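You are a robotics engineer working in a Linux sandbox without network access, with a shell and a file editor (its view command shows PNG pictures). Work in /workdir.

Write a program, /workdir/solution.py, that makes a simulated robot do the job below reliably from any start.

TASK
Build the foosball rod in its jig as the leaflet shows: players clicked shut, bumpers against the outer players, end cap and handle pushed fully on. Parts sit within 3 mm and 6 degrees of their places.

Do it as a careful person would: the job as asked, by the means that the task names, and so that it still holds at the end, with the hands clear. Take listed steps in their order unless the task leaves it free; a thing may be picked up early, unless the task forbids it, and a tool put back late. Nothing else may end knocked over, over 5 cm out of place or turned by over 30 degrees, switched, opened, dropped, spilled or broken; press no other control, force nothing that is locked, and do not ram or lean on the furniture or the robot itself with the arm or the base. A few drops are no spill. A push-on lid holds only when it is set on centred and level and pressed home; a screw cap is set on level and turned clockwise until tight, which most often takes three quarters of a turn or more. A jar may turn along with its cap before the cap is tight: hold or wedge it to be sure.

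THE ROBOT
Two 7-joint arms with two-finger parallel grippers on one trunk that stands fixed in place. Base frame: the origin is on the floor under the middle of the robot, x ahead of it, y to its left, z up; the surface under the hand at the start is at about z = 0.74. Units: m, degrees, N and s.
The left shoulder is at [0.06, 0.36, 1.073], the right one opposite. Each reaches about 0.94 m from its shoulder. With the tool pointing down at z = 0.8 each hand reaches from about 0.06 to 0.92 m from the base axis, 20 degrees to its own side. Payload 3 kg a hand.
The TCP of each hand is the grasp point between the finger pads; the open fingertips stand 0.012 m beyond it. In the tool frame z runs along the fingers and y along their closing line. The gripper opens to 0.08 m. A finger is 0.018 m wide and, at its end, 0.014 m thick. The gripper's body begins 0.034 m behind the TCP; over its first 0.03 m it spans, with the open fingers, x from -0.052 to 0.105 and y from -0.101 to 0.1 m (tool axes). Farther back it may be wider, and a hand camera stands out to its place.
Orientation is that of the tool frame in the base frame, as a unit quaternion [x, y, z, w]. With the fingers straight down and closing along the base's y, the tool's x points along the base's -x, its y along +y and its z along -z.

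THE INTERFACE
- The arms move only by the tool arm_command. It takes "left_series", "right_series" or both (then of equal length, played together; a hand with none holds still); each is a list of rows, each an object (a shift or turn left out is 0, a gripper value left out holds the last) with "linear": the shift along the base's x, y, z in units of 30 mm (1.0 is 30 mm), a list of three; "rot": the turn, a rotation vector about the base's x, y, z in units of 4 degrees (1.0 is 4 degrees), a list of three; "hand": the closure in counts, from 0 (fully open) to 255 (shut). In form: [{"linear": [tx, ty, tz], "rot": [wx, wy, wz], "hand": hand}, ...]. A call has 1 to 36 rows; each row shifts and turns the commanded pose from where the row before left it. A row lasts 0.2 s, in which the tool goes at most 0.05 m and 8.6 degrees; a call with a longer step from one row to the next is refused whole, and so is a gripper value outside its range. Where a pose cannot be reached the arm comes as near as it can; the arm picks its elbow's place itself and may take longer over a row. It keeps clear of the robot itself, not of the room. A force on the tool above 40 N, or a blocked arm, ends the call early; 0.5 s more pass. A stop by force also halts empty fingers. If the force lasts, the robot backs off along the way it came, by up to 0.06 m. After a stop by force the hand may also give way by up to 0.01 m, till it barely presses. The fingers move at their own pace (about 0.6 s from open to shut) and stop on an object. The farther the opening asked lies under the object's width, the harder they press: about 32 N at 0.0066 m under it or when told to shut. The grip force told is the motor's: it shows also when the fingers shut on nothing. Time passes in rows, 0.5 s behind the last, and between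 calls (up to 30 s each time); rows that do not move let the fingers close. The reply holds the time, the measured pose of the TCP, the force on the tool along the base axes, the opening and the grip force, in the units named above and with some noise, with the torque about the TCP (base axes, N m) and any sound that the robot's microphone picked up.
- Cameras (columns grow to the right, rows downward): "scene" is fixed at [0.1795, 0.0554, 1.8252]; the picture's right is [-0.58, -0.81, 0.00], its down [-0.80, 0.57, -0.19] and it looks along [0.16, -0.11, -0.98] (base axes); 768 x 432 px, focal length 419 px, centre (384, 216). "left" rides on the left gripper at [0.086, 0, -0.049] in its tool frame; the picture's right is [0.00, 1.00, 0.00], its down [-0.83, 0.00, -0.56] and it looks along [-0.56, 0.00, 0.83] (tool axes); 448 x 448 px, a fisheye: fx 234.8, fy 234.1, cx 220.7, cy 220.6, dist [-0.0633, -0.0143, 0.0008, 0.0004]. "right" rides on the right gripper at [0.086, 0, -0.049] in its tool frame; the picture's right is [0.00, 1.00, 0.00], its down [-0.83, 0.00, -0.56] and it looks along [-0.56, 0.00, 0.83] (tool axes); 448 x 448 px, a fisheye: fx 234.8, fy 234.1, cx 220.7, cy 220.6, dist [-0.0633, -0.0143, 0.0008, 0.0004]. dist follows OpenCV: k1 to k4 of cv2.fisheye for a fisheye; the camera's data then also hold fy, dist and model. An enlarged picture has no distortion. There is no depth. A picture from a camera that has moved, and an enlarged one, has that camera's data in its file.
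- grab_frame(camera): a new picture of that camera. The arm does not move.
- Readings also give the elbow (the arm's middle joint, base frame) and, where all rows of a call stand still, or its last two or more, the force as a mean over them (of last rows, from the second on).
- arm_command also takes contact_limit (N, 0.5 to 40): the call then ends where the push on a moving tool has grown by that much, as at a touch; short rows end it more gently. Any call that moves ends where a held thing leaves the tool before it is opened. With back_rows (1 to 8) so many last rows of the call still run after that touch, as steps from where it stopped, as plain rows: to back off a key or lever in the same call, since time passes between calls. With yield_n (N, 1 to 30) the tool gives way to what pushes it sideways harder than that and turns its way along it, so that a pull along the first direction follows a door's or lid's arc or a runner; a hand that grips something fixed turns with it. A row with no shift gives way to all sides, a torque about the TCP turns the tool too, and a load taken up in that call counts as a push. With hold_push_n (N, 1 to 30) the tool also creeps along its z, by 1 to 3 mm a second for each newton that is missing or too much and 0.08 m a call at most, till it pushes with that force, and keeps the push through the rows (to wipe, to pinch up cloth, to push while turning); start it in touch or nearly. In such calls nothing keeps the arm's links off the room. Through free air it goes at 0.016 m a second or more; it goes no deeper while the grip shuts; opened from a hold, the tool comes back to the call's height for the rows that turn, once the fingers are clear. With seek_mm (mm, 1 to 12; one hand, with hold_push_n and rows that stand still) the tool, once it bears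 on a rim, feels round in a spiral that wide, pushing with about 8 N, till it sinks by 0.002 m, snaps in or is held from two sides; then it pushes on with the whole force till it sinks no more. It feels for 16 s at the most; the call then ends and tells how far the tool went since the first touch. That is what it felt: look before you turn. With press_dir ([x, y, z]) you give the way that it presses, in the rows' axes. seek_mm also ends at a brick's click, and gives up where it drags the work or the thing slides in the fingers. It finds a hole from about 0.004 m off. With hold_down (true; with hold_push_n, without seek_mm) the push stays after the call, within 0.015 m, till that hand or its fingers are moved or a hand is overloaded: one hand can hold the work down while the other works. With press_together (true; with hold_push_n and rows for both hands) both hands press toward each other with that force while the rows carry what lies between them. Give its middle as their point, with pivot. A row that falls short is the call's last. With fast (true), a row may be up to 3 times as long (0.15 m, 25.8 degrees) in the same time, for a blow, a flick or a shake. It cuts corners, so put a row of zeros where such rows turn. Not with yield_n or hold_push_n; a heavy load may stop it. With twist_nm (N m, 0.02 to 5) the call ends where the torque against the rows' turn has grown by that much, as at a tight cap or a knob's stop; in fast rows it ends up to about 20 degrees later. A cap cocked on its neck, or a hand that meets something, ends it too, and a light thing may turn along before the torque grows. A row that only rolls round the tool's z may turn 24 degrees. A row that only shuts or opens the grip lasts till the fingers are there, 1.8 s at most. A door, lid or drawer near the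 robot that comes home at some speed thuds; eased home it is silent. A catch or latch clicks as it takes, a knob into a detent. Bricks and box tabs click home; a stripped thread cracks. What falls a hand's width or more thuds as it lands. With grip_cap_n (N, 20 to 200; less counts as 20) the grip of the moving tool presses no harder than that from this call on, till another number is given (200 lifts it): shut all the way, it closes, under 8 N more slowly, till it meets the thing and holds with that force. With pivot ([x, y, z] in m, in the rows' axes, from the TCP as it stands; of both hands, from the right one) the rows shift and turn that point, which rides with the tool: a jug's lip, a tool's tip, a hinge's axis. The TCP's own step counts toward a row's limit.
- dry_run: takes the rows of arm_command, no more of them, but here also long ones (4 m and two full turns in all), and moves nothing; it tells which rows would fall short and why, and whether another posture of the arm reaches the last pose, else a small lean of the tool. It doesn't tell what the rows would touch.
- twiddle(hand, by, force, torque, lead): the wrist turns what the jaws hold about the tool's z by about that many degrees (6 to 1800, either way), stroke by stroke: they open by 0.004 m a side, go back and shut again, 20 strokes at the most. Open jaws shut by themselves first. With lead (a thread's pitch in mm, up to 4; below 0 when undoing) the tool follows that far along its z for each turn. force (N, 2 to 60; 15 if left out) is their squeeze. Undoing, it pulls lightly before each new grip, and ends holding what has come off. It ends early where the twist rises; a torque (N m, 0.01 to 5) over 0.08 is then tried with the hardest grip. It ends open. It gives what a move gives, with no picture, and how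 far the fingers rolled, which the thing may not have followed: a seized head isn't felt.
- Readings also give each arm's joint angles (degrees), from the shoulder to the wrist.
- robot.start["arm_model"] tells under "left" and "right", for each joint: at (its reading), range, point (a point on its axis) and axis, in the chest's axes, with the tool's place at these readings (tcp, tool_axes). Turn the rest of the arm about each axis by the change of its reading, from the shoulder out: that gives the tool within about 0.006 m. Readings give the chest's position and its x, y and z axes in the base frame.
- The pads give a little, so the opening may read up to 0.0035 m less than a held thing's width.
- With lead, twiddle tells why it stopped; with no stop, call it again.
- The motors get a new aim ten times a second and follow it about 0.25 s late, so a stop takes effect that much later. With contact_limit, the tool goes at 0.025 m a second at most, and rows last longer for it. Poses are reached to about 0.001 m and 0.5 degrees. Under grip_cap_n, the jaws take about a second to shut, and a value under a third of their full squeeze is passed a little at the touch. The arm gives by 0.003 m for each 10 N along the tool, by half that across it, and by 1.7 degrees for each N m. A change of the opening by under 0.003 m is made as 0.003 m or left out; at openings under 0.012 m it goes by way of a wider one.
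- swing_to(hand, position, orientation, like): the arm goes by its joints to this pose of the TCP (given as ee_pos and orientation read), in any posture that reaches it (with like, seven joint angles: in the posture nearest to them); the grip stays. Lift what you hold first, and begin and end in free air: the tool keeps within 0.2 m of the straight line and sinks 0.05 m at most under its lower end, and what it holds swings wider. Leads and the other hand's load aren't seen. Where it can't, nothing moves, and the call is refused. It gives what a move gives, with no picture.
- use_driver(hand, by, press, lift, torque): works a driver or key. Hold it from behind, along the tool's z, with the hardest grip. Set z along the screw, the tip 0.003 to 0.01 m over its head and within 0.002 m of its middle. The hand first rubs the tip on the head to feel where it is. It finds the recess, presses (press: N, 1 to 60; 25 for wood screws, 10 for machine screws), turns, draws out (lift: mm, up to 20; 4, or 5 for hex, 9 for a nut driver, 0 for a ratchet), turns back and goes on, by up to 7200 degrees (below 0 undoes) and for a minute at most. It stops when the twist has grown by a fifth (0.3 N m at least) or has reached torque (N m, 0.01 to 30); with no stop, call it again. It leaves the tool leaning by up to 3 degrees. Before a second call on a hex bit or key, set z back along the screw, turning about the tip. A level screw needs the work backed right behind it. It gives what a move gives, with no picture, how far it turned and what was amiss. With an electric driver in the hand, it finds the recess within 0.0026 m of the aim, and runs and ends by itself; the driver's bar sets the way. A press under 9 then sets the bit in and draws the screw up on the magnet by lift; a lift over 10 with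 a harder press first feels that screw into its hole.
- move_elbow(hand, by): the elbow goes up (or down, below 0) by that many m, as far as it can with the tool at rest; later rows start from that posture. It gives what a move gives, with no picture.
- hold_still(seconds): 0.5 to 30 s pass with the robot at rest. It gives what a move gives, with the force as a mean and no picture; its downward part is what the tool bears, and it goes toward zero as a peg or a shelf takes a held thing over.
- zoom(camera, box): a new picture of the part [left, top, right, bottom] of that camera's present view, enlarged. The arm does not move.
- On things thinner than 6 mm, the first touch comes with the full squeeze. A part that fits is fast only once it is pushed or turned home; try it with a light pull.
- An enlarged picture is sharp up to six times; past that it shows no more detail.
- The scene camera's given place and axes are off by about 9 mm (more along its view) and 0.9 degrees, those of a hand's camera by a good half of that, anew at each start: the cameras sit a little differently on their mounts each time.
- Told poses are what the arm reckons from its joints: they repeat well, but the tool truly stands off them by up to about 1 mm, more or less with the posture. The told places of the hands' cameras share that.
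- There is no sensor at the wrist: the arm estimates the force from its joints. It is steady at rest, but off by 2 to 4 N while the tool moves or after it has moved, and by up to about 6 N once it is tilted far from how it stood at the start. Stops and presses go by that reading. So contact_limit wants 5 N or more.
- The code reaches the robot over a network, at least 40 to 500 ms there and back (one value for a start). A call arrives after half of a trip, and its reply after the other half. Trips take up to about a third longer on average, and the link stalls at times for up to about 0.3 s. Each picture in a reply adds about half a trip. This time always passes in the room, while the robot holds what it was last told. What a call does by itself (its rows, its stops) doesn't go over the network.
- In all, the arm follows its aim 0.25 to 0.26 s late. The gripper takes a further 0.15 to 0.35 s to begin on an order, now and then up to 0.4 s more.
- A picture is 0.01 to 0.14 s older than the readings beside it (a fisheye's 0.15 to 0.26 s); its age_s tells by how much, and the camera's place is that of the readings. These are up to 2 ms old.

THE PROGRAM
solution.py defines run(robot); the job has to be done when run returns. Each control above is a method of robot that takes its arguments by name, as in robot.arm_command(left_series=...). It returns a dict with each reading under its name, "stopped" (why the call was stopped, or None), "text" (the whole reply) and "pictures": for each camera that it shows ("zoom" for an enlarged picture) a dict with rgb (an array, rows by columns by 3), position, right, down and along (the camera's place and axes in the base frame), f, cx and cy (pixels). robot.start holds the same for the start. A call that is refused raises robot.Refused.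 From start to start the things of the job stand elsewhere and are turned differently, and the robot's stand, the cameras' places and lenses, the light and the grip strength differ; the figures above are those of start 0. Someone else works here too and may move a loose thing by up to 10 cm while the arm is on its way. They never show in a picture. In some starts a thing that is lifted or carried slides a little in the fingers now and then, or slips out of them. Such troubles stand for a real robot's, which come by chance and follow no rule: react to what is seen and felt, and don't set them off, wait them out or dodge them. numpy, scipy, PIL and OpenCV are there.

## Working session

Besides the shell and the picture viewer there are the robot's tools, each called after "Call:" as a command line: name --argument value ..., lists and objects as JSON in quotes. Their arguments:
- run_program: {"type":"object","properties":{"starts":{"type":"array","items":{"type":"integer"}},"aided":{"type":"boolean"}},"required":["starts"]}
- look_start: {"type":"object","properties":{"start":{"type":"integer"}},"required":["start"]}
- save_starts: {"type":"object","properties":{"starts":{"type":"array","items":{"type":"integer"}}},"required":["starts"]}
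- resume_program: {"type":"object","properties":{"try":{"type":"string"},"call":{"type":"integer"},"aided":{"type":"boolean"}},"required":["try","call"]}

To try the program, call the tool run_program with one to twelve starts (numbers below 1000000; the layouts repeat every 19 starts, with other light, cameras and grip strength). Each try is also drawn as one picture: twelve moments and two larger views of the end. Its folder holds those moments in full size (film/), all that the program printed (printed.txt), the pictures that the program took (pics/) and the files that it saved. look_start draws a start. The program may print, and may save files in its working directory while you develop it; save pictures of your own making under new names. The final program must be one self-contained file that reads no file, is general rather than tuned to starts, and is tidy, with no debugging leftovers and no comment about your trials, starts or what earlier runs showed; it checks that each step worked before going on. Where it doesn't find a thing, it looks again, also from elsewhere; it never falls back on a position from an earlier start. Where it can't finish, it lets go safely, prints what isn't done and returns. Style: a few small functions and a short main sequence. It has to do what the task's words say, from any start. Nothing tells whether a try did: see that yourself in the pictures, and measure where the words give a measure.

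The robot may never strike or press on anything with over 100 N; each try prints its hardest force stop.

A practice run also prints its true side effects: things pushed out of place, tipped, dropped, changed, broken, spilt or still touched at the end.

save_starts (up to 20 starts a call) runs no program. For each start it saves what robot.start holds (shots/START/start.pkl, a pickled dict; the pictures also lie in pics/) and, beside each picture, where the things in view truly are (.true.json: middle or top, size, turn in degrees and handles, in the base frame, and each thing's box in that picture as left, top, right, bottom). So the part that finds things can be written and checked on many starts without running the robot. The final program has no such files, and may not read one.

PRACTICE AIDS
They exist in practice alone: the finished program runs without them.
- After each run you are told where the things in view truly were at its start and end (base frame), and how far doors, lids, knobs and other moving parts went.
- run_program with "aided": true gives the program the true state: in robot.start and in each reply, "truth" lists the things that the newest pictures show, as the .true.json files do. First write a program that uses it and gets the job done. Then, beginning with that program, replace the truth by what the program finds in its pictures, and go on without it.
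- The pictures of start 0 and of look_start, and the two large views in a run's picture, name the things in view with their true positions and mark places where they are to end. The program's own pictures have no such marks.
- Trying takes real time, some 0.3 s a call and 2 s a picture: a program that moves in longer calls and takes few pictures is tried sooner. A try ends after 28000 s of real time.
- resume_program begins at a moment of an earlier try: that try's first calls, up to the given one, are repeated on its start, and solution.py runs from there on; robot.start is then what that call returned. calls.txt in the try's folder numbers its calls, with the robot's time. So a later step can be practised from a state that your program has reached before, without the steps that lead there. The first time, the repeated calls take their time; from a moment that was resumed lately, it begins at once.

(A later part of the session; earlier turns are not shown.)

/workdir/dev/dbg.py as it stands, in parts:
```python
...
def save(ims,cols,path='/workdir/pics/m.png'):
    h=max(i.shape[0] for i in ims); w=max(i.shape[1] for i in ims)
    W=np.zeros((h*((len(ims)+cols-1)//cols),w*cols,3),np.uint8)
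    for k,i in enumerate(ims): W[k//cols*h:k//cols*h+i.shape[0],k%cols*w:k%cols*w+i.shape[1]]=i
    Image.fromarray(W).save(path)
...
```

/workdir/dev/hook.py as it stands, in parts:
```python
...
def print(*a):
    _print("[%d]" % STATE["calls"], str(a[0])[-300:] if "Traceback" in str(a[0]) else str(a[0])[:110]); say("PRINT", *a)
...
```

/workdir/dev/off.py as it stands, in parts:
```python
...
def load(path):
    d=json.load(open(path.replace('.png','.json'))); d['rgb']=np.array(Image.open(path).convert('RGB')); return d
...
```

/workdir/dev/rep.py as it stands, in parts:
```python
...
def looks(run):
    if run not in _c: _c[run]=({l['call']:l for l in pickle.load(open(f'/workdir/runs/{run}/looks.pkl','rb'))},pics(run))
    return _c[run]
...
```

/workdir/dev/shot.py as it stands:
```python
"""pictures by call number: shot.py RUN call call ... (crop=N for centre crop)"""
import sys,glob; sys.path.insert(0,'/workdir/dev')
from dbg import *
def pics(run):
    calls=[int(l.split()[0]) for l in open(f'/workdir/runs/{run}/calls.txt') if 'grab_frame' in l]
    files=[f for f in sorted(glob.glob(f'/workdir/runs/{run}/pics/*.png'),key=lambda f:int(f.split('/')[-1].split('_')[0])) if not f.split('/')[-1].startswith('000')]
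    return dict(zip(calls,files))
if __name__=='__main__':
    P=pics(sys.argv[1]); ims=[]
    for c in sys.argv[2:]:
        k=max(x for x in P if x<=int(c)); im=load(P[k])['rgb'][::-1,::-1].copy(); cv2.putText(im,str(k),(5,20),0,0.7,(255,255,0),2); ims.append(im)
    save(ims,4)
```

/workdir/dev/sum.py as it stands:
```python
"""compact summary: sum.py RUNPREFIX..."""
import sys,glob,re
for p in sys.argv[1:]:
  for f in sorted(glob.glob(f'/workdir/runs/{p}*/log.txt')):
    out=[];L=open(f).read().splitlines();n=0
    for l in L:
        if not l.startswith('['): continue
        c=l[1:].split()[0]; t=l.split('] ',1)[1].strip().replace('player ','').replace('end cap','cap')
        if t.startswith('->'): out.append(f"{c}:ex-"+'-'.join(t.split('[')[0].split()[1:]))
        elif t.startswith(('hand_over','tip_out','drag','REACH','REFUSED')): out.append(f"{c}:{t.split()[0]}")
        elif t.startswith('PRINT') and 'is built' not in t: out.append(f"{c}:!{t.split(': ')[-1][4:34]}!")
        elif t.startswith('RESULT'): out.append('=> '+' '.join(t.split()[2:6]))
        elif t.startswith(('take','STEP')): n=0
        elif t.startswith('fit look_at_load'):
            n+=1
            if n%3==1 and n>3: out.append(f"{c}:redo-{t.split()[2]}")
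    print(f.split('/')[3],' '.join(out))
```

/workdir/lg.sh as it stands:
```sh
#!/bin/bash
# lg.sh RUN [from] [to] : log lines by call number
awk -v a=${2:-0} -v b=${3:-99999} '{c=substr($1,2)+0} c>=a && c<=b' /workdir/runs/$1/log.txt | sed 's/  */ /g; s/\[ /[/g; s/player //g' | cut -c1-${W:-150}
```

Call:
run_program --starts '[83,84,85,86,87,88,89,90,91,92,93,94]' --aided true

```text
start 83: the program ran to its end; ended at 962 s after 553 calls; force stops 0; side effects: none; picture: runs/069_start83/film.png
truly, at the start (base frame, m): player back middle [0.448, 0.293, 0.748], turned 35.0 degrees; player back middle [0.341, 0.303, 0.748], turned 146.0 degrees; player back middle [0.501, 0.482, 0.748], turned -8.0 degrees; steel rod middle [0.649, 0.053, 0.768], turned -3.0 degrees; rubber bumper middle [0.572, 0.292, 0.757], turned 88.0 degrees; rubber bumper middle [0.58, -0.226, 0.757], turned -7.0 degrees; end cap middle [0.574, 0.379, 0.756], turned -92.0 degrees; striped player front middle [0.4, -0.203, 0.745], turned 21.0 degrees; striped player front middle [0.425, -0.477, 0.745], turned -91.0 degrees; striped player front middle [0.462, -0.334, 0.745], turned -9.0 degrees; rod handle middle [0.57, -0.328, 0.76], turned 85.0 degrees; short parts rest middle [0.573, 0.337, 0.744], turned -92.0 degrees; leaflet middle [0.806, -0.101, 0.873], turned -88.0 degrees; rod rest middle [0.65, 0.053, 0.754], turned -93.0 degrees; long parts rest middle [0.574, -0.295, 0.744], turned -97.0 degrees
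truly, at the end (base frame, m): player back middle [0.498, -0.13, 0.778], turned -90.0 degrees; player back middle [0.498, 0.129, 0.778], turned -90.0 degrees; player back middle [0.498, 0.0, 0.778], turned -90.0 degrees; steel rod middle [0.51, 0.001, 0.781], turned 0.0 degrees; rubber bumper middle [0.51, 0.155, 0.78], turned 178.0 degrees; rubber bumper middle [0.51, -0.156, 0.78], turned 0.0 degrees; end cap middle [0.51, 0.336, 0.78], turned 179.0 degrees; striped player front middle [0.498, 0.0, 0.787], turned -89.0 degrees; striped player front middle [0.498, -0.13, 0.787], turned -90.0 degrees; striped player front middle [0.498, 0.129, 0.787], turned -90.0 degrees; rod handle middle [0.511, -0.337, 0.781], turned -180.0 degrees; short parts rest middle [0.573, 0.337, 0.744], turned -92.0 degrees; lid middle [0.97, 0.54, 0.893], turned -80.0 degrees; long parts rest middle [0.574, -0.295, 0.744], turned -97.0 degrees; penetrating oil can middle [0.97, 0.54, 0.821], turned -80.0 degrees; pencil middle [0.95, -0.48, 0.744], turned -62.0 degrees
[71] player back: the player back is no longer under the hand
[197] making room for the rod: the player front is no longer under the hand
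[220] making room for the rod: the player front is no longer under the hand
[552] The foosball rod is built.

start 84: the program ran to its end; ended at 868 s after 566 calls; force stops 0; side effects: none; picture: runs/069_start84/film.png
truly, at the start (base frame, m): player back middle [0.266, -0.019, 0.748], turned -121.0 degrees; player back middle [0.391, 0.464, 0.748], turned 87.0 degrees; player back middle [0.272, 0.17, 0.748], turned 173.0 degrees; steel rod middle [0.521, 0.02, 0.768], turned -1.0 degrees; rubber bumper middle [0.347, 0.25, 0.757], turned 77.0 degrees; rubber bumper middle [0.453, -0.228, 0.757], turned 2.0 degrees; end cap middle [0.367, 0.334, 0.756], turned -103.0 degrees; striped player front middle [0.347, -0.239, 0.745], turned 110.0 degrees; striped player front middle [0.554, -0.301, 0.745], turned 177.0 degrees; striped player front middle [0.332, -0.363, 0.745], turned -115.0 degrees; rod handle middle [0.457, -0.331, 0.76], turned 93.0 degrees; long parts rest middle [0.456, -0.298, 0.744], turned -88.0 degrees; lid middle [0.87, 0.54, 0.893], turned -80.0 degrees; leaflet middle [0.698, 0.032, 0.873], turned -94.0 degrees; rod rest middle [0.522, 0.02, 0.754], turned -91.0 degrees; short parts rest middle [0.357, 0.294, 0.744], turned -103.0 degrees
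truly, at the end (base frame, m): player back middle [0.397, -0.13, 0.778], turned -90.0 degrees; player back middle [0.399, 0.129, 0.778], turned -90.0 degrees; player back middle [0.398, 0.0, 0.778], turned -90.0 degrees; steel rod middle [0.41, 0.001, 0.781], turned 0.0 degrees; rubber bumper middle [0.411, 0.156, 0.78], turned 0.0 degrees; rubber bumper middle [0.409, -0.156, 0.78], turned 0.0 degrees; end cap middle [0.412, 0.337, 0.78], turned 180.0 degrees; striped player front middle [0.399, 0.129, 0.787], turned -90.0 degrees; striped player front middle [0.398, 0.0, 0.787], turned -90.0 degrees; striped player front middle [0.397, -0.13, 0.787], turned -90.0 degrees; rod handle middle [0.408, -0.336, 0.781], turned 180.0 degrees; lid middle [0.87, 0.54, 0.893], turned -80.0 degrees; penetrating oil can middle [0.87, 0.54, 0.821], turned -80.0 degrees; pencil middle [0.85, -0.48, 0.744], turned -62.0 degrees; long parts rest middle [0.456, -0.298, 0.744], turned -88.0 degrees; bag of sugar middle [0.87, 0.9, 0.809], turned -102.0 degrees
[565] The foosball rod is built.

start 85: the program ran to its end; ended at 1024 s after 607 calls; force stops 0; side effects: none; picture: runs/069_start85/film.png
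truly, at the start (base frame, m): player back middle [0.363, 0.112, 0.748], turned -150.0 degrees; player back middle [0.432, 0.319, 0.748], turned 62.0 degrees; player back middle [0.29, 0.11, 0.748], turned 2.0 degrees; steel rod middle [0.568, -0.051, 0.768], turned -1.0 degrees; rubber bumper middle [0.451, 0.107, 0.757], turned 83.0 degrees; rubber bumper middle [0.584, -0.452, 0.757], turned -27.0 degrees; end cap middle [0.463, 0.193, 0.756], turned -97.0 degrees; striped player front middle [0.348, -0.386, 0.745], turned 147.0 degrees; striped player front middle [0.324, -0.189, 0.745], turned 23.0 degrees; striped player front middle [0.448, -0.588, 0.745], turned 1.0 degrees; rod handle middle [0.538, -0.544, 0.76], turned 64.0 degrees; leaflet middle [0.793, -0.252, 0.873], turned -103.0 degrees; short parts rest middle [0.457, 0.152, 0.744], turned -97.0 degrees; lid middle [0.92, 0.39, 0.893], turned -80.0 degrees; long parts rest middle [0.553, -0.515, 0.744], turned -117.0 degrees; rod rest middle [0.569, -0.051, 0.754], turned -91.0 degrees
truly, at the end (base frame, m): player back middle [0.448, -0.28, 0.778], turned -90.0 degrees; player back middle [0.448, -0.021, 0.778], turned -90.0 degrees; player back middle [0.448, -0.15, 0.778], turned -90.0 degrees; steel rod middle [0.46, -0.15, 0.781], turned 0.0 degrees; rubber bumper middle [0.461, 0.005, 0.78], turned 0.0 degrees; rubber bumper middle [0.46, -0.306, 0.78], turned 0.0 degrees; end cap middle [0.461, 0.186, 0.78], turned 180.0 degrees; striped player front middle [0.448, -0.149, 0.787], turned -91.0 degrees; striped player front middle [0.448, -0.021, 0.787], turned -90.0 degrees; striped player front middle [0.448, -0.28, 0.787], turned -89.0 degrees; rod handle middle [0.459, -0.487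, 0.781], turned 0.0 degrees; long parts rest middle [0.553, -0.515, 0.744], turned -117.0 degrees; lid middle [0.92, 0.39, 0.893], turned -80.0 degrees; penetrating oil can middle [0.92, 0.39, 0.821], turned -80.0 degrees; pencil middle [0.9, -0.63, 0.744], turned -62.0 degrees; short parts rest middle [0.459, 0.152, 0.744], turned -98.0 degrees
[104] player back: the part has left the fingers
[480] end cap and handle: they do not stop at their seats
[606] The foosball rod is built.

start 86: the program ran to its end; ended at 1027 s after 577 calls; force stops 0; side effects: none; picture: runs/069_start86/film.png
truly, at the start (base frame, m): player back middle [0.314, 0.089, 0.748], turned -51.0 degrees; player back middle [0.582, 0.336, 0.748], turned 123.0 degrees; player back middle [0.595, 0.161, 0.748], turned -18.0 degrees; steel rod middle [0.623, -0.18, 0.768], turned 4.0 degrees; rubber bumper middle [0.463, 0.176, 0.757], turned 83.0 degrees; rubber bumper middle [0.486, -0.327, 0.757], turned 5.0 degrees; end cap middle [0.473, 0.262, 0.756], turned -97.0 degrees; striped player front middle [0.328, -0.242, 0.745], turned -164.0 degrees; striped player front middle [0.331, -0.404, 0.745], turned 96.0 degrees; striped player front middle [0.365, -0.54, 0.745], turned -49.0 degrees; rod handle middle [0.496, -0.429, 0.76], turned 97.0 degrees; rod rest middle [0.623, -0.18, 0.754], turned -86.0 degrees; short parts rest middle [0.468, 0.22, 0.744], turned -97.0 degrees; long parts rest middle [0.493, -0.397, 0.744], turned -85.0 degrees; leaflet middle [0.793, -0.03, 0.873], turned -89.0 degrees
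truly, at the end (base frame, m): player back middle [0.448, -0.23, 0.778], turned -90.0 degrees; player back middle [0.448, 0.029, 0.778], turned -90.0 degrees; player back middle [0.448, -0.1, 0.778], turned -90.0 degrees; steel rod middle [0.46, -0.099, 0.781], turned 0.0 degrees; rubber bumper middle [0.461, 0.055, 0.78], turned 0.0 degrees; rubber bumper middle [0.459, -0.256, 0.78], turned 0.0 degrees; end cap middle [0.461, 0.236, 0.78], turned 180.0 degrees; striped player front middle [0.448, 0.03, 0.787], turned -91.0 degrees; striped player front middle [0.448, -0.23, 0.787], turned -90.0 degrees; striped player front middle [0.448, -0.1, 0.787], turned -91.0 degrees; rod handle middle [0.459, -0.437, 0.781], turned 180.0 degrees; long parts rest middle [0.493, -0.397, 0.744], turned -85.0 degrees; penetrating oil can middle [0.92, 0.44, 0.821], turned -80.0 degrees; pencil middle [0.9, -0.58, 0.744], turned -62.0 degrees; short parts rest middle [0.469, 0.22, 0.744], turned -97.0 degrees
[80] player back: the part has left the fingers
[576] The foosball rod is built.

start 87: the program ran to its end; ended at 716 s after 519 calls; force stops 0; side effects: none; picture: runs/069_start87/film.png
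truly, at the start (base frame, m): player back middle [0.386, -0.246, 0.748], turned 40.0 degrees; player back middle [0.381, -0.074, 0.748], turned 4.0 degrees; player back middle [0.649, 0.119, 0.748], turned 134.0 degrees; steel rod middle [0.66, -0.206, 0.768], turned 4.0 degrees; rubber bumper middle [0.504, 0.119, 0.757], turned 109.0 degrees; rubber bumper middle [0.553, -0.434, 0.757], turned -6.0 degrees; end cap middle [0.475, 0.201, 0.756], turned -71.0 degrees; striped player front middle [0.44, -0.47, 0.745], turned -131.0 degrees; striped player front middle [0.399, -0.652, 0.745], turned -107.0 degrees; striped player front middle [0.77, -0.448, 0.745], turned -93.0 degrees; rod handle middle [0.542, -0.536, 0.76], turned 85.0 degrees; short parts rest middle [0.489, 0.161, 0.744], turned -71.0 degrees; long parts rest middle [0.546, -0.504, 0.744], turned -96.0 degrees; rod rest middle [0.661, -0.206, 0.754], turned -86.0 degrees
truly, at the end (base frame, m): player back middle [0.498, -0.329, 0.778], turned -90.0 degrees; player back middle [0.498, -0.2, 0.778], turned -90.0 degrees; player back middle [0.498, -0.071, 0.778], turned -90.0 degrees; steel rod middle [0.511, -0.199, 0.781], turned 0.0 degrees; rubber bumper middle [0.511, -0.044, 0.78], turned 0.0 degrees; rubber bumper middle [0.51, -0.356, 0.78], turned 0.0 degrees; end cap middle [0.511, 0.137, 0.78], turned 180.0 degrees; striped player front middle [0.498, -0.071, 0.787], turned -90.0 degrees; striped player front middle [0.498, -0.33, 0.787], turned -89.0 degrees; striped player front middle [0.498, -0.2, 0.787], turned -89.0 degrees; rod handle middle [0.51, -0.537, 0.781], turned 180.0 degrees; long parts rest middle [0.545, -0.503, 0.744], turned -96.0 degrees; short parts rest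 middle [0.49, 0.162, 0.744], turned -70.0 degrees; lid middle [0.97, 0.34, 0.893], turned -80.0 degrees; penetrating oil can middle [0.97, 0.34, 0.821], turned -80.0 degrees; pencil middle [0.95, -0.68, 0.744], turned -62.0 degrees
[72] player back: the player back does not lie as expected
[518] The foosball rod is built.

start 88: the program ran to its end; ended at 836 s after 528 calls; force stops 0; side effects: none; picture: runs/069_start88/film.png
truly, at the start (base frame, m): player back middle [0.352, 0.152, 0.748], turned 31.0 degrees; player back middle [0.44, 0.152, 0.748], turned 164.0 degrees; player back middle [0.477, 0.3, 0.748], turned -34.0 degrees; steel rod middle [0.587, -0.181, 0.768], turned -2.0 degrees; rubber bumper middle [0.507, 0.085, 0.757], turned 93.0 degrees; rubber bumper middle [0.477, -0.446, 0.757], turned -4.0 degrees; end cap middle [0.502, 0.172, 0.756], turned -87.0 degrees; striped player front middle [0.683, -0.455, 0.745], turned -38.0 degrees; striped player front middle [0.34, -0.367, 0.745], turned 64.0 degrees; striped player front middle [0.349, -0.523, 0.745], turned -157.0 degrees; rod handle middle [0.471, -0.548, 0.76], turned 87.0 degrees; short parts rest middle [0.505, 0.13, 0.744], turned -87.0 degrees; rod rest middle [0.587, -0.181, 0.754], turned -92.0 degrees; long parts rest middle [0.473, -0.516, 0.744], turned -94.0 degrees
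truly, at the end (base frame, m): player back middle [0.448, -0.15, 0.778], turned -90.0 degrees; player back middle [0.448, -0.28, 0.778], turned -90.0 degrees; player back middle [0.448, -0.021, 0.778], turned -90.0 degrees; steel rod middle [0.46, -0.15, 0.781], turned 0.0 degrees; rubber bumper middle [0.459, 0.005, 0.78], turned 0.0 degrees; rubber bumper middle [0.461, -0.306, 0.78], turned 0.0 degrees; end cap middle [0.459, 0.186, 0.78], turned 0.0 degrees; striped player front middle [0.448, -0.021, 0.787], turned -90.0 degrees; striped player front middle [0.448, -0.28, 0.787], turned -90.0 degrees; striped player front middle [0.448, -0.15, 0.787], turned -90.0 degrees; rod handle middle [0.461, -0.488, 0.781], turned -180.0 degrees; long parts rest middle [0.475, -0.516, 0.744], turned -95.0 degrees; lid middle [0.92, 0.39, 0.893], turned -80.0 degrees; penetrating oil can middle [0.92, 0.39, 0.821], turned -80.0 degrees; pencil middle [0.9, -0.63, 0.744], turned -62.0 degrees; short parts rest middle [0.505, 0.13, 0.744], turned -86.0 degrees
[95] player back: the player back is no longer under the hand
[527] The foosball rod is built.

start 89: the program ran to its end; ended at 711 s after 519 calls; force stops 0; side effects: none; picture: runs/069_start89/film.png
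truly, at the start (base frame, m): player back middle [0.512, 0.432, 0.748], turned -146.0 degrees; player back middle [0.479, 0.108, 0.748], turned 12.0 degrees; player back middle [0.495, 0.271, 0.748], turned -145.0 degrees; steel rod middle [0.766, -0.041, 0.768], turned -6.0 degrees; rubber bumper middle [0.622, 0.242, 0.757], turned 91.0 degrees; rubber bumper middle [0.529, -0.338, 0.757], turned 23.0 degrees; end cap middle [0.62, 0.329, 0.756], turned -89.0 degrees; striped player front middle [0.466, -0.358, 0.745], turned 5.0 degrees; striped player front middle [0.494, -0.127, 0.745], turned -175.0 degrees; striped player front middle [0.678, -0.399, 0.745], turned -157.0 degrees; rod handle middle [0.571, -0.431, 0.76], turned 115.0 degrees; short parts rest middle [0.621, 0.287, 0.744], turned -89.0 degrees; rod rest middle [0.767, -0.041, 0.754], turned -96.0 degrees; long parts rest middle [0.558, -0.401, 0.744], turned -67.0 degrees; leaflet middle [0.978, -0.055, 0.873], turned -90.0 degrees
truly, at the end (base frame, m): player back middle [0.598, -0.05, 0.778], turned -90.0 degrees; player back middle [0.598, 0.079, 0.778], turned -90.0 degrees; player back middle [0.598, -0.18, 0.778], turned -90.0 degrees; steel rod middle [0.61, -0.049, 0.781], turned 0.0 degrees; rubber bumper middle [0.61, 0.106, 0.78], turned 0.0 degrees; rubber bumper middle [0.61, -0.206, 0.78], turned 0.0 degrees; end cap middle [0.611, 0.286, 0.78], turned 180.0 degrees; striped player front middle [0.598, -0.05, 0.787], turned -90.0 degrees; striped player front middle [0.598, 0.079, 0.787], turned -89.0 degrees; striped player front middle [0.598, -0.18, 0.787], turned -90.0 degrees; rod handle middle [0.609, -0.387, 0.781], turned 0.0 degrees; long parts rest middle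 [0.559, -0.401, 0.744], turned -67.0 degrees; short parts rest middle [0.622, 0.287, 0.744], turned -88.0 degrees
[57] player back: the part has left the fingers
[518] The foosball rod is built.

start 90: the program ran to its end; ended at 807 s after 569 calls; force stops 0; side effects: none; picture: runs/069_start90/film.png
truly, at the start (base frame, m): player back middle [0.558, 0.305, 0.748], turned 13.0 degrees; player back middle [0.739, 0.17, 0.748], turned 101.0 degrees; player back middle [0.411, -0.1, 0.748], turned 32.0 degrees; steel rod middle [0.728, -0.1, 0.768], turned 2.0 degrees; rubber bumper middle [0.514, 0.105, 0.757], turned 72.0 degrees; rubber bumper middle [0.609, -0.412, 0.757], turned -3.0 degrees; end cap middle [0.54, 0.188, 0.756], turned -108.0 degrees; striped player front middle [0.451, -0.434, 0.745], turned 71.0 degrees; striped player front middle [0.726, -0.439, 0.745], turned -24.0 degrees; striped player front middle [0.466, -0.598, 0.745], turned 137.0 degrees; rod handle middle [0.605, -0.514, 0.76], turned 88.0 degrees; short parts rest middle [0.528, 0.148, 0.744], turned -108.0 degrees; long parts rest middle [0.606, -0.482, 0.744], turned -93.0 degrees; rod rest middle [0.729, -0.1, 0.754], turned -88.0 degrees
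truly, at the end (base frame, m): player back middle [0.548, -0.15, 0.778], turned -90.0 degrees; player back middle [0.548, -0.021, 0.778], turned -90.0 degrees; player back middle [0.548, -0.279, 0.778], turned -90.0 degrees; steel rod middle [0.56, -0.149, 0.781], turned 0.0 degrees; rubber bumper middle [0.56, 0.006, 0.78], turned 0.0 degrees; rubber bumper middle [0.56, -0.306, 0.78], turned 0.0 degrees; end cap middle [0.559, 0.186, 0.78], turned -180.0 degrees; striped player front middle [0.548, -0.02, 0.787], turned -91.0 degrees; striped player front middle [0.548, -0.15, 0.787], turned -91.0 degrees; striped player front middle [0.548, -0.28, 0.787], turned -89.0 degrees; rod handle middle [0.56, -0.487, 0.781], turned 180.0 degrees; long parts rest middle [0.607, -0.482, 0.744], turned -93.0 degrees; short parts rest middle [0.527, 0.148, 0.744], turned -108.0 degrees
[50] player back: the player back is no longer under the hand
[568] The foosball rod is built.

start 91: the program ran to its end; ended at 818 s after 534 calls; force stops 0; side effects: none; picture: runs/069_start91/film.png
truly, at the start (base frame, m): player back middle [0.318, -0.138, 0.748], turned 153.0 degrees; player back middle [0.342, 0.073, 0.748], turned 45.0 degrees; player back middle [0.603, 0.208, 0.748], turned -50.0 degrees; steel rod middle [0.577, -0.085, 0.768], turned 1.0 degrees; rubber bumper middle [0.435, 0.096, 0.757], turned 87.0 degrees; rubber bumper middle [0.483, -0.435, 0.757], turned 3.0 degrees; end cap middle [0.44, 0.183, 0.756], turned -93.0 degrees; striped player front middle [0.317, -0.262, 0.745], turned -144.0 degrees; striped player front middle [0.452, -0.682, 0.745], turned -35.0 degrees; striped player front middle [0.603, -0.52,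 0.745], turned 85.0 degrees; rod handle middle [0.49, -0.537, 0.76], turned 95.0 degrees; short parts rest middle [0.438, 0.141, 0.744], turned -93.0 degrees; rod rest middle [0.578, -0.085, 0.754], turned -89.0 degrees; long parts rest middle [0.488, -0.505, 0.744], turned -87.0 degrees; leaflet middle [0.782, -0.129, 0.873], turned -76.0 degrees
truly, at the end (base frame, m): player back middle [0.448, -0.2, 0.778], turned -90.0 degrees; player back middle [0.448, -0.329, 0.778], turned -90.0 degrees; player back middle [0.448, -0.071, 0.778], turned -90.0 degrees; steel rod middle [0.46, -0.2, 0.781], turned 0.0 degrees; rubber bumper middle [0.459, -0.044, 0.78], turned 0.0 degrees; rubber bumper middle [0.46, -0.356, 0.78], turned 0.0 degrees; end cap middle [0.459, 0.136, 0.78], turned 180.0 degrees; striped player front middle [0.448, -0.071, 0.787], turned -89.0 degrees; striped player front middle [0.448, -0.329, 0.787], turned -90.0 degrees; striped player front middle [0.448, -0.2, 0.787], turned -89.0 degrees; rod handle middle [0.461, -0.538, 0.781], turned 0.0 degrees; long parts rest middle [0.488, -0.505, 0.744], turned -87.0 degrees; lid middle [0.92, 0.34, 0.893], turned -80.0 degrees; penetrating oil can middle [0.92, 0.34, 0.821], turned -80.0 degrees; pencil middle [0.9, -0.68, 0.744], turned -62.0 degrees; short parts rest middle [0.439, 0.141, 0.744], turned -93.0 degrees
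[533] The foosball rod is built.

start 92: the program ran to its end; ended at 743 s after 519 calls; force stops 0; side effects: none; picture: runs/069_start92/film.png
truly, at the start (base frame, m): player back middle [0.423, 0.072, 0.748], turned 109.0 degrees; player back middle [0.717, 0.162, 0.748], turned 115.0 degrees; player back middle [0.488, 0.321, 0.748], turned -77.0 degrees; steel rod middle [0.703, -0.185, 0.768], turned -2.0 degrees; rubber bumper middle [0.539, 0.088, 0.757], turned 101.0 degrees; rubber bumper middle [0.597, -0.414, 0.757], turned -1.0 degrees; end cap middle [0.523, 0.174, 0.756], turned -79.0 degrees; striped player front middle [0.412, -0.224, 0.745], turned 50.0 degrees; striped player front middle [0.479, -0.407, 0.745], turned -84.0 degrees; striped player front middle [0.463, -0.561, 0.745], turned -1.0 degrees; rod handle middle [0.596, -0.517, 0.76], turned 90.0 degrees; short parts rest middle [0.531, 0.132, 0.744], turned -79.0 degrees; rod rest middle [0.704, -0.185, 0.754], turned -92.0 degrees; long parts rest middle [0.597, -0.484, 0.744], turned -91.0 degrees; lid middle [1.02, 0.39, 0.893], turned -80.0 degrees
truly, at the end (base frame, m): player back middle [0.548, -0.279, 0.778], turned -90.0 degrees; player back middle [0.548, -0.021, 0.778], turned -90.0 degrees; player back middle [0.548, -0.15, 0.778], turned -90.0 degrees; steel rod middle [0.56, -0.149, 0.781], turned 0.0 degrees; rubber bumper middle [0.56, 0.006, 0.78], turned 1.0 degrees; rubber bumper middle [0.561, -0.306, 0.78], turned 0.0 degrees; end cap middle [0.56, 0.186, 0.78], turned 0.0 degrees; striped player front middle [0.548, -0.021, 0.787], turned -89.0 degrees; striped player front middle [0.548, -0.149, 0.787], turned -90.0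 degrees; striped player front middle [0.548, -0.279, 0.787], turned -91.0 degrees; rod handle middle [0.561, -0.487, 0.781], turned 0.0 degrees; long parts rest middle [0.595, -0.484, 0.744], turned -91.0 degrees; short parts rest middle [0.531, 0.132, 0.744], turned -80.0 degrees
[518] The foosball rod is built.

start 93: the program ran to its end; ended at 927 s after 605 calls; force stops 0; side effects: none; picture: runs/069_start93/film.png
truly, at the start (base frame, m): player back middle [0.436, -0.017, 0.748], turned 45.0 degrees; player back middle [0.442, 0.297, 0.748], turned 60.0 degrees; player back middle [0.506, 0.119, 0.748], turned -116.0 degrees; steel rod middle [0.68, -0.188, 0.768], turned -1.0 degrees; rubber bumper middle [0.624, 0.132, 0.757], turned 96.0 degrees; rubber bumper middle [0.605, -0.409, 0.757], turned 5.0 degrees; end cap middle [0.615, 0.218, 0.756], turned -84.0 degrees; striped player front middle [0.427, -0.294, 0.745], turned 81.0 degrees; striped player front middle [0.45, -0.396, 0.745], turned -47.0 degrees; striped player front middle [0.516, -0.538, 0.745], turned -29.0 degrees; rod handle middle [0.615, -0.511, 0.76], turned 97.0 degrees; short parts rest middle [0.62, 0.177, 0.744], turned -84.0 degrees; rod rest middle [0.681, -0.188, 0.754], turned -91.0 degrees; long parts rest middle [0.612, -0.479, 0.744], turned -85.0 degrees
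truly, at the end (base frame, m): player back middle [0.548, -0.28, 0.778], turned -90.0 degrees; player back middle [0.548, -0.021, 0.778], turned -90.0 degrees; player back middle [0.548, -0.15, 0.778], turned -90.0 degrees; steel rod middle [0.56, -0.151, 0.781], turned 0.0 degrees; rubber bumper middle [0.559, 0.005, 0.78], turned -180.0 degrees; rubber bumper middle [0.561, -0.306, 0.78], turned 0.0 degrees; end cap middle [0.559, 0.185, 0.78], turned 0.0 degrees; striped player front middle [0.548, -0.021, 0.787], turned -90.0 degrees; striped player front middle [0.548, -0.15, 0.787], turned -90.0 degrees; striped player front middle [0.548, -0.28, 0.787], turned -90.0 degrees; rod handle middle [0.561, -0.488, 0.781], turned 0.0 degrees; long parts rest middle [0.611, -0.479, 0.744], turned -84.0 degrees; short parts rest middle [0.618, 0.177, 0.744], turned -84.0 degrees
[101] player back: the player back is no longer under the hand
[604] The foosball rod is built.

start 94: the program ran to its end; ended at 981 s after 517 calls; force stops 0; side effects: none; picture: runs/069_start94/film.png
truly, at the start (base frame, m): player back middle [0.442, 0.089, 0.748], turned 52.0 degrees; player back middle [0.59, 0.313, 0.748], turned -47.0 degrees; player back middle [0.783, 0.215, 0.748], turned 153.0 degrees; steel rod middle [0.747, -0.087, 0.768], turned -5.0 degrees; rubber bumper middle [0.564, 0.09, 0.757], turned 65.0 degrees; rubber bumper middle [0.589, -0.394, 0.757], turned 12.0 degrees; end cap middle [0.601, 0.168, 0.756], turned -115.0 degrees; striped player front middle [0.496, -0.323, 0.745], turned 174.0 degrees; striped player front middle [0.494, -0.54, 0.745], turned 139.0 degrees; striped player front middle [0.486, -0.169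, 0.745], turned -11.0 degrees; rod handle middle [0.611, -0.494, 0.76], turned 103.0 degrees; long parts rest middle [0.605, -0.463, 0.744], turned -78.0 degrees; short parts rest middle [0.583, 0.131, 0.744], turned -115.0 degrees
truly, at the end (base frame, m): player back middle [0.598, -0.279, 0.778], turned -90.0 degrees; player back middle [0.598, -0.021, 0.778], turned -90.0 degrees; player back middle [0.598, -0.149, 0.778], turned -90.0 degrees; steel rod middle [0.61, -0.149, 0.781], turned 0.0 degrees; rubber bumper middle [0.61, 0.006, 0.78], turned -180.0 degrees; rubber bumper middle [0.61, -0.306, 0.78], turned 0.0 degrees; end cap middle [0.61, 0.187, 0.78], turned 0.0 degrees; striped player front middle [0.598, -0.149, 0.787], turned -90.0 degrees; striped player front middle [0.598, -0.279, 0.787], turned -90.0 degrees; striped player front middle [0.598, -0.021, 0.787], turned -90.0 degrees; rod handle middle [0.611, -0.486, 0.781], turned 0.0 degrees; long parts rest middle [0.604, -0.463, 0.744], turned -78.0 degrees; short parts rest middle [0.582, 0.131, 0.744], turned -115.0 degrees
[516] The foosball rod is built.
```

```bash
cd /workdir; mkdir -p dev/old69 && cp dev/{vis,arm,bench,job,hook}.py dev/old69/; python dev/sum.py 068 069 | cut -c1-260; ./lg.sh 069_start85 425 560 | grep -v "fit look_at_load" | cut -c1-170 | head -60
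```

```text
068_start82 => worst 1.5 clicks 4
069_start83 71:!back is no longer under the ha! 87:ex-back 197:!front is no longer under the h! 215:ex-front 220:!front is no longer under the h! 238:ex-front => worst 1.1 clicks 4
069_start84 => worst 2.3 clicks 4
069_start85 104:!part has left the fingers! 120:ex-back 480:! do not stop at their seats! 506:ex-cap-stray 519:tip_out 533:ex-cap => worst 1.5 clicks 4
069_start86 80:!part has left the fingers! 96:ex-back-stray 107:hand_over 141:ex-back => worst 1.5 clicks 4
069_start87 72:!back does not lie as expected! 86:ex-back => worst 1.5 clicks 4
069_start88 95:!back is no longer under the ha! 113:ex-back => worst 1.5 clicks 4
069_start89 57:!part has left the fingers! 72:ex-back => worst 1.1 clicks 4
069_start90 50:!back is no longer under the ha! 69:ex-back 249:ex-front => worst 1.1 clicks 4
069_start91 => worst 1.4 clicks 4
069_start92 306:redo-front => worst 1.1 clicks 4
069_start93 101:!back is no longer under the ha! 119:ex-back 251:ex-bumper-LOST => worst 1.5 clicks 4
069_start94 116:redo-back 121:redo-back => worst 1.4 clicks 4
[427 705s] feel 10 False l left [-0.2 -0.2 0.1] F [0.2 1.8 -1.2]
[428 707s] feel 10 False l left [-0.3 -0.2 0.1] F [0.9 0.9 -0.9]
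[434 715s] take handle [77.6 -394.4 20. 62.5 0. 0. ] right grip [0. 0.] open 46 slide [0. 0. 0.]
[440 725s] fit take handle d [0.4 -0.6 0. -0.6 0. 0. ] share 0.57 err [0.6 0.6 -0. ] yaw -0.5 tilt 90
[443 729s] feel 8 False r left [0.4 -0. 0.5] F [-0.1 0.9 -0.3]
[451 742s] fit hold_rod rod d [0.1 -1.4 0. 0.1 0. 0. ] share 0.62 err [1. -1.8 0. ] yaw -0.1 tilt 90
[453 745s] feel 8 False l left [-0.2 -0.4 0.2] F [-0.5 0.3 1.1]
[456 747s] fit thread rod d [-0.2 0. 0. -0.1 0. 0. ] share 0.55 err [0.1 0.2 0. ] yaw -0.1 tilt 90
[460 756s] feel 10 False r left [-0.1 0.6 -0.2] F [-0.2 -1. -0.6]
[461 759s] feel 10 False r left [-2.1 -0.3 -0.1] F [-0.5 -7.4 -1.8]
[467 767s] press_home end cap
[471 773s] feel 8 False l left [-0.3 0.3 0.2] F [0.8 1.8 1.1]
[472 775s] feel 8 False l left [-0.4 0.1 -0.1] F [0.3 1.2 2.9]
[476 781s] feel 8 False r left [0.1 -0.2 0. ] F [0.1 0.1 0.5]
[477 783s] feel 8 False r left [-0.2 -0.3 -0.5] F [-0.9 -0.2 0.7]
[478 786s] note ['heard: snap'] None
[478 786s] feel 35 True l left [-7.6 -0.3 -0.4] F [-1.2 20.2 6.1] r left [-10.5 -0.2 1.4] F [-0.2 -29.5 0.9]
[480 790s] PRINT end cap and handle: they do not stop at their seats
[480 790s] recover 
[489 808s] swing right [-25. 14. -0. 114. -0. 52. -26.]
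[492 813s] still_on end cap False [0.1 335.5 41.1]
[498 824s] new end cap [3.8 333.7 15.5 -8.3 0. 0. ] err [1.9 -0.1 -4.5] yaw -19.3 tilt 0
[506 838s] examine end cap [3.8 333.7 15.5 -8.3 0. 0. ] 4 views
[506 838s] -> end cap stray [2.2 334. 19. -55. 87.9 -56.6] err [0.3 0.2 -1. ] yaw 24.0 tilt 0
[506 838s] take end cap [2.2 334. 19. -55. 0. 0. ] left grip [0. -30.] open 36.97880535721828 slide [0. 25. 0.]
[511 849s] fit take end cap d [0.9 -0.4 0. -0.6 0. 0. ] share 0.89 
[516 855s] feel 8 False l left [0.3 0.2 0. ] F [0.7 1.8 1.3]
[519 859s] tip_out left
[522 870s] feel 6 False l left [-0. -1. -0.3] F [-2.8 -0.4 0.6]
[533 894s] examine end cap [1. 430.2 10.5 -91.3 0. 0. ] 4 views
[533 894s] -> end cap [11.8 433.7 10.5 -90.2 0. 0. ] err [0.8 -2.1 -0.5] yaw -0.2 tilt 90
[533 894s] take end cap [11.8 433.7 10.5 -90.2 0. 0. ] left grip [0. 0.] open 37 slide [0. 0. 0.]
[538 905s] fit take end cap d [0.1 -0.4 0. 2.5 0. 0. ] share 0.73 err [1. -0.8 -0.5] yaw 0.8 tilt 90
[540 908s] feel 8 False l left [-0.5 -0. 0.1] F [-0.1 -1.8 1.6]
[548 919s] fit hold_rod rod d [-0.3 0.1 0. -0.2 0. 0. ] share 0.42 err [-0. -0.7 0. ] yaw -0.2 tilt 90
[550 922s] feel 8 False r left [-0.4 0.2 0.2] F [0.8 1.4 0.1]
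[553 926s] fit thread rod d [0.2 0.1 0. -0.2 0. 0. ] share 0.79 err [0.2 -1.4 0. ] yaw -0.3 tilt 90
[556 931s] feel 10 False l left [0.3 0.2 0.1] F [1.5 1.5 2.2]
[557 932s] feel 10 False l left [-1.2 0.4 0.3] F [0.8 5.3 1.3]
```

```bash
cd /workdir && ./lg.sh 069_start83 180 245 | cut -c1-190 | head -30
```

```text
[181 325s] feel 8 False r left [-0. 0.1 0.3] F [-0.9 0.4 2.1]
[184 329s] lay_down front [-80. -320. 0. -0.1 0. 0. ]
[187 337s] feel 6 True r left [-0.5 -0.1 0.2] F [-0.7 0.2 1.7]
[192 343s] take front [-114.1 -191.9 0. 110.4 0. 0. ] right grip [-57. 0.] open 38 slide [0. 0. 0.]
[197 353s] fit take front d [0.3 0.3 0. -0.2 0. 0. ] share 0.36 err [0.2 1. 0.5] yaw -0.2 tilt 0
[197 353s] PRINT making room for the rod: the front is no longer under the hand
[197 353s] recover 
[207 371s] new front [-114.1 -191.9 0. 110.9 0. 0. ] err [0.7 0.2 0.5] yaw -0.0 tilt 0
[215 386s] examine front [-114.1 -191.9 0. 110.9 0. 0. ] 4 views
[215 386s] -> front [-113.7 -192.3 0. 110.7 0. 0. ] err [1. -0.2 0.5] yaw -0.2 tilt 0
[215 386s] take front [-113.7 -192.3 0. 110.7 0. 0. ] right grip [-57. 0.] open 38 slide [0. 0. 0.]
[220 396s] fit take front d [0.6 0.7 0. -0.1 0. 0. ] share 0.33 err [-0.3 0.5 0.5] yaw -0.1 tilt 0
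[220 396s] PRINT making room for the rod: the front is no longer under the hand
[220 396s] recover 
[230 413s] new front [-114.2 -192. 0. 110.9 0. 0. ] err [0.6 0.2 0.5] yaw 0.0 tilt 0
[238 429s] examine front [-114.2 -192. 0. 110.9 0. 0. ] 4 views
[238 429s] -> front [-113.6 -192.2 0. 110.7 0. 0. ] err [1.2 -0.1 0.5] yaw -0.2 tilt 0
[238 429s] take front [-113.6 -192.2 0. 110.7 0. 0. ] right grip [-57. 180.] open 38 slide [0. 0. 0.]
[243 443s] fit take front d [0.1 0.4 0. -0.1 0. 0. ] share 0.89 err [0.3 -0.1 0.5] yaw -0.2 tilt 0
```

```bash
cd /workdir && python - <<'E'
import pickle,glob,numpy as np
L=pickle.load(open('runs/069_start85/looks.pkl','rb'))
for l in L:
    if 415<l['call']<500:
        print(l['call'],l['side'],l['who'],[(t['name'][-3:],t['centre']) for t in l['truth'] if t['name'] in('end cap','steel rod')])
# cap position between threading and the press, in all recent runs
for f in sorted(glob.glob('runs/06[589]*/looks.pkl')):
    L=pickle.load(open(f,'rb')); out=[]
    for l in L:
        if l['who']=='hold_rod' and l['side']=='left' and l['bench'] and any(n=='end cap' for n,_ in l['bench']['built']):
            T={t['name']:t['centre'] for t in l['truth']}
            if 'end cap' in T and 'steel rod' in T: out.append((l['call'],round((T['end cap'][1]-T['steel rod'][1])*1000),round((T['end cap'][2]-.74)*1000)))
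            else: out.append((l['call'],None))
    print(f[5:16],out,end=' | ')
E
python dev/shot.py 069_start83 197 220 069_start85 451 456
```

```text
421 left look_at_load [('rod', [0.46, -0.15, 0.78]), ('cap', [0.461, 0.23, 0.782])]
438 right take [('rod', [0.459, -0.15, 0.781]), ('cap', [0.462, 0.184, 0.76])]
440 right take [('rod', [0.459, -0.15, 0.781]), ('cap', [0.462, 0.184, 0.76])]
451 left hold_rod [('rod', [0.459, -0.15, 0.781]), ('cap', [0.462, 0.184, 0.76])]
456 right look_at_load [('rod', [0.46, -0.15, 0.781]), ('cap', [0.462, 0.184, 0.76])]
492 left view [('rod', [0.46, -0.149, 0.781]), ('cap', [0.462, 0.184, 0.76])]
494 left view [('rod', [0.46, -0.149, 0.781]), ('cap', [0.462, 0.184, 0.76])]
496 left view [('rod', [0.46, -0.149, 0.781]), ('cap', [0.462, 0.184, 0.76])]
498 left view [('rod', [0.46, -0.149, 0.781]), ('cap', [0.462, 0.184, 0.76])]
065_start66 [] | 065_start72 [(483, 335, 40)] | 065_start73 [(446, 336, 40)] | 065_start74 [(534, 336, 40)] | 065_start75 [(492, 336, 40)] | 065_start76 [(455, 336, 40)] | 065_start77 [(480, 337, 40)] | 065_start78 [(453, 337, 40)] | 065_start79 [(497, 336, 40)] | 065_start80 [(625, 336, 40)] | 065_start81 [(474, 338, 40)] | 068_start82 [(499, 335, 40)] | 069_start83 [(497, 336, 40)] | 069_start84 [(502, 339, 40)] | 069_start85 [(451, 334, 20)] | 069_start86 [(515, 336, 40)] | 069_start87 [(463, 337, 40)] | 069_start88 [(468, 337, 40)] | 069_start89 [(456, 336, 40)] | 069_start90 [(512, 336, 40)] | 069_start91 [(460, 335, 40)] | 069_start92 [(454, 336, 40)] | 069_start93 [(548, 337, 40)] | 069_start94 [(460, 336, 40)] | Traceback (most recent call last):
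  File "/workdir/dev/shot.py", line 11, in <module>
    k=max(x for x in P if x<=int(c)); im=load(P[k])['rgb'][::-1,::-1].copy(); cv2.putText(im,str(k),(5,20),0,0.7,(255,255,0),2); ims.append(im)
  File "/workdir/dev/shot.py", line 11, in <genexpr>
    k=max(x for x in P if x<=int(c)); im=load(P[k])['rgb'][::-1,::-1].copy(); cv2.putText(im,str(k),(5,20),0,0.7,(255,255,0),2); ims.append(im)
                             ~~~^^^
ValueError: invalid literal for int() with base 10: '069_start85'
```

View /workdir/pics/m.png

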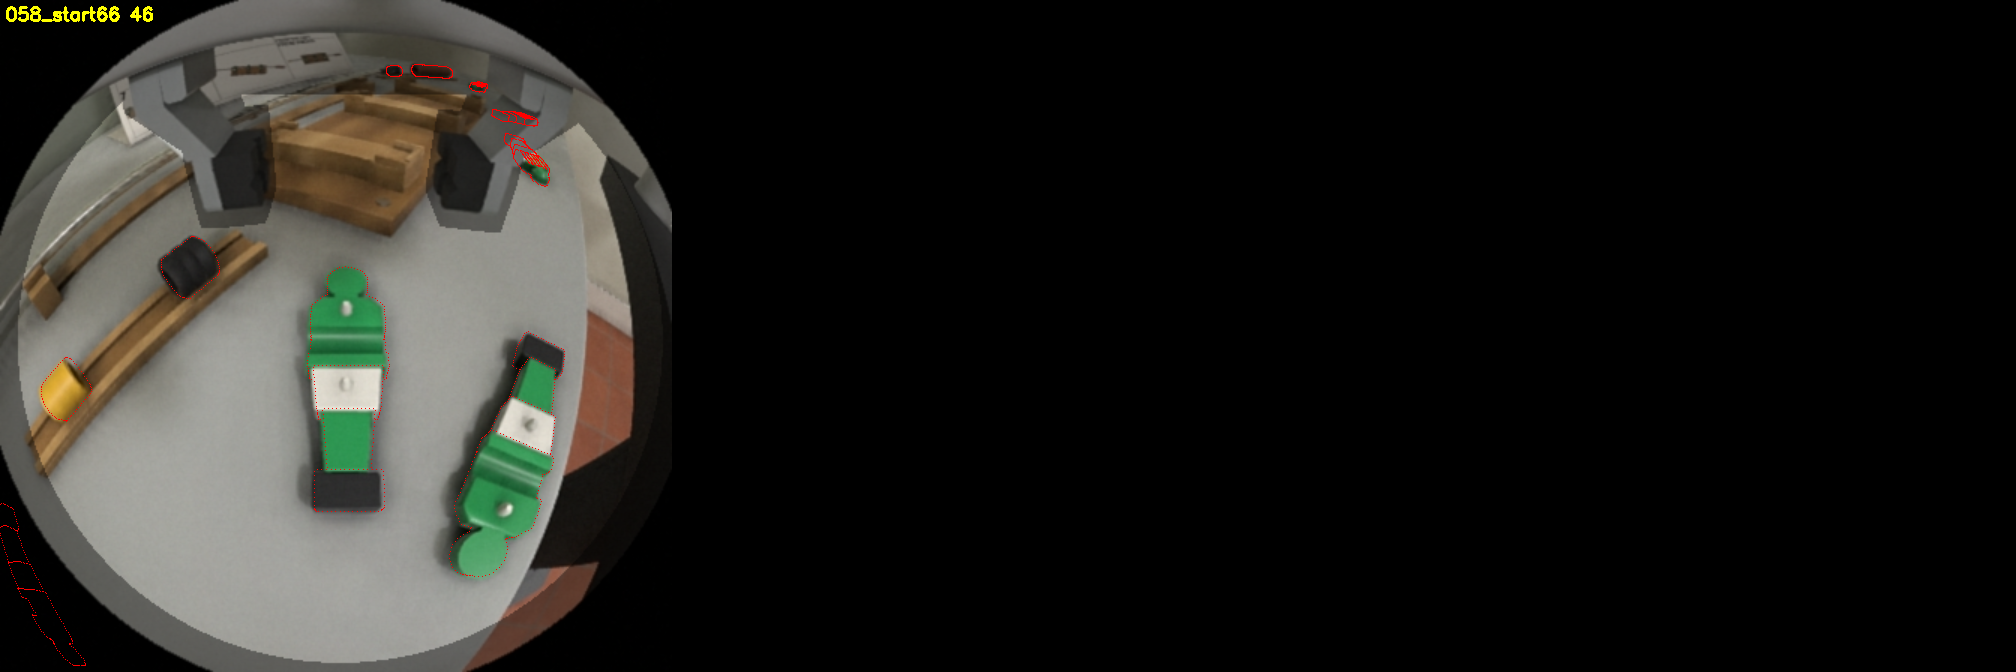

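```bash
cd /workdir && for r in runs/00[1-4]* runs/018* runs/019* runs/02[01]*; do echo $r $(ls $r/pics 2>/dev/null | grep -c png) $(ls $r/pics 2>/dev/null | grep zoom | grep png | head -12 | tr '\n' ' '); done; ls dev/exp*.py
```

```text
runs/001_start0 16 001_zoom.png 002_zoom.png 003_zoom.png 004_zoom.png 005_zoom.png 006_zoom.png 007_zoom.png 008_zoom.png 009_zoom.png 010_zoom.png 011_zoom.png 012_zoom.png
runs/003_start0 13 003_zoom.png 004_zoom.png 005_zoom.png 006_zoom.png 007_zoom.png 008_zoom.png 009_zoom.png 010_zoom.png 011_zoom.png 012_zoom.png
runs/004_start0 21 003_zoom.png 004_zoom.png 008_zoom.png 009_zoom.png 010_zoom.png 013_zoom.png 018_zoom.png 019_zoom.png 022_zoom.png 026_zoom.png 028_zoom.png 031_zoom.png
runs/018_start0 14 004_zoom.png 005_zoom.png 006_zoom.png 007_zoom.png 009_zoom.png 024_zoom.png 025_zoom.png 037_zoom.png
runs/019_start0 5
runs/020_start0 7
runs/021_start0 6
dev/exp1.py
dev/exp10.py
dev/exp11.py
dev/exp12.py
dev/exp13.py
dev/exp14.py
dev/exp15.py
dev/exp16.py
dev/exp17.py
dev/exp18.py
dev/exp19.py
dev/exp2.py
dev/exp20.py
dev/exp21.py
dev/exp22.py
dev/exp3.py
dev/exp4.py
dev/exp5.py
dev/exp6.py
dev/exp7.py
dev/exp8.py
dev/exp9.py
dev/expbase.py
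```

```bash
cd /workdir && python - <<'E'
from PIL import Image
import glob
fs=sorted(glob.glob('runs/018_start0/pics/*zoom.png'))[:5]+sorted(glob.glob('runs/003_start0/pics/*zoom.png'))[:7]
W=Image.new('RGB',(4*448,3*448))
for k,f in enumerate(fs):
    im=Image.open(f).convert('RGB'); im.thumbnail((448,448)); W.paste(im.rotate(180),(k%4*448,k//4*448))
W.save('pics/leaf.png')
E
```

```text
(no output)
```

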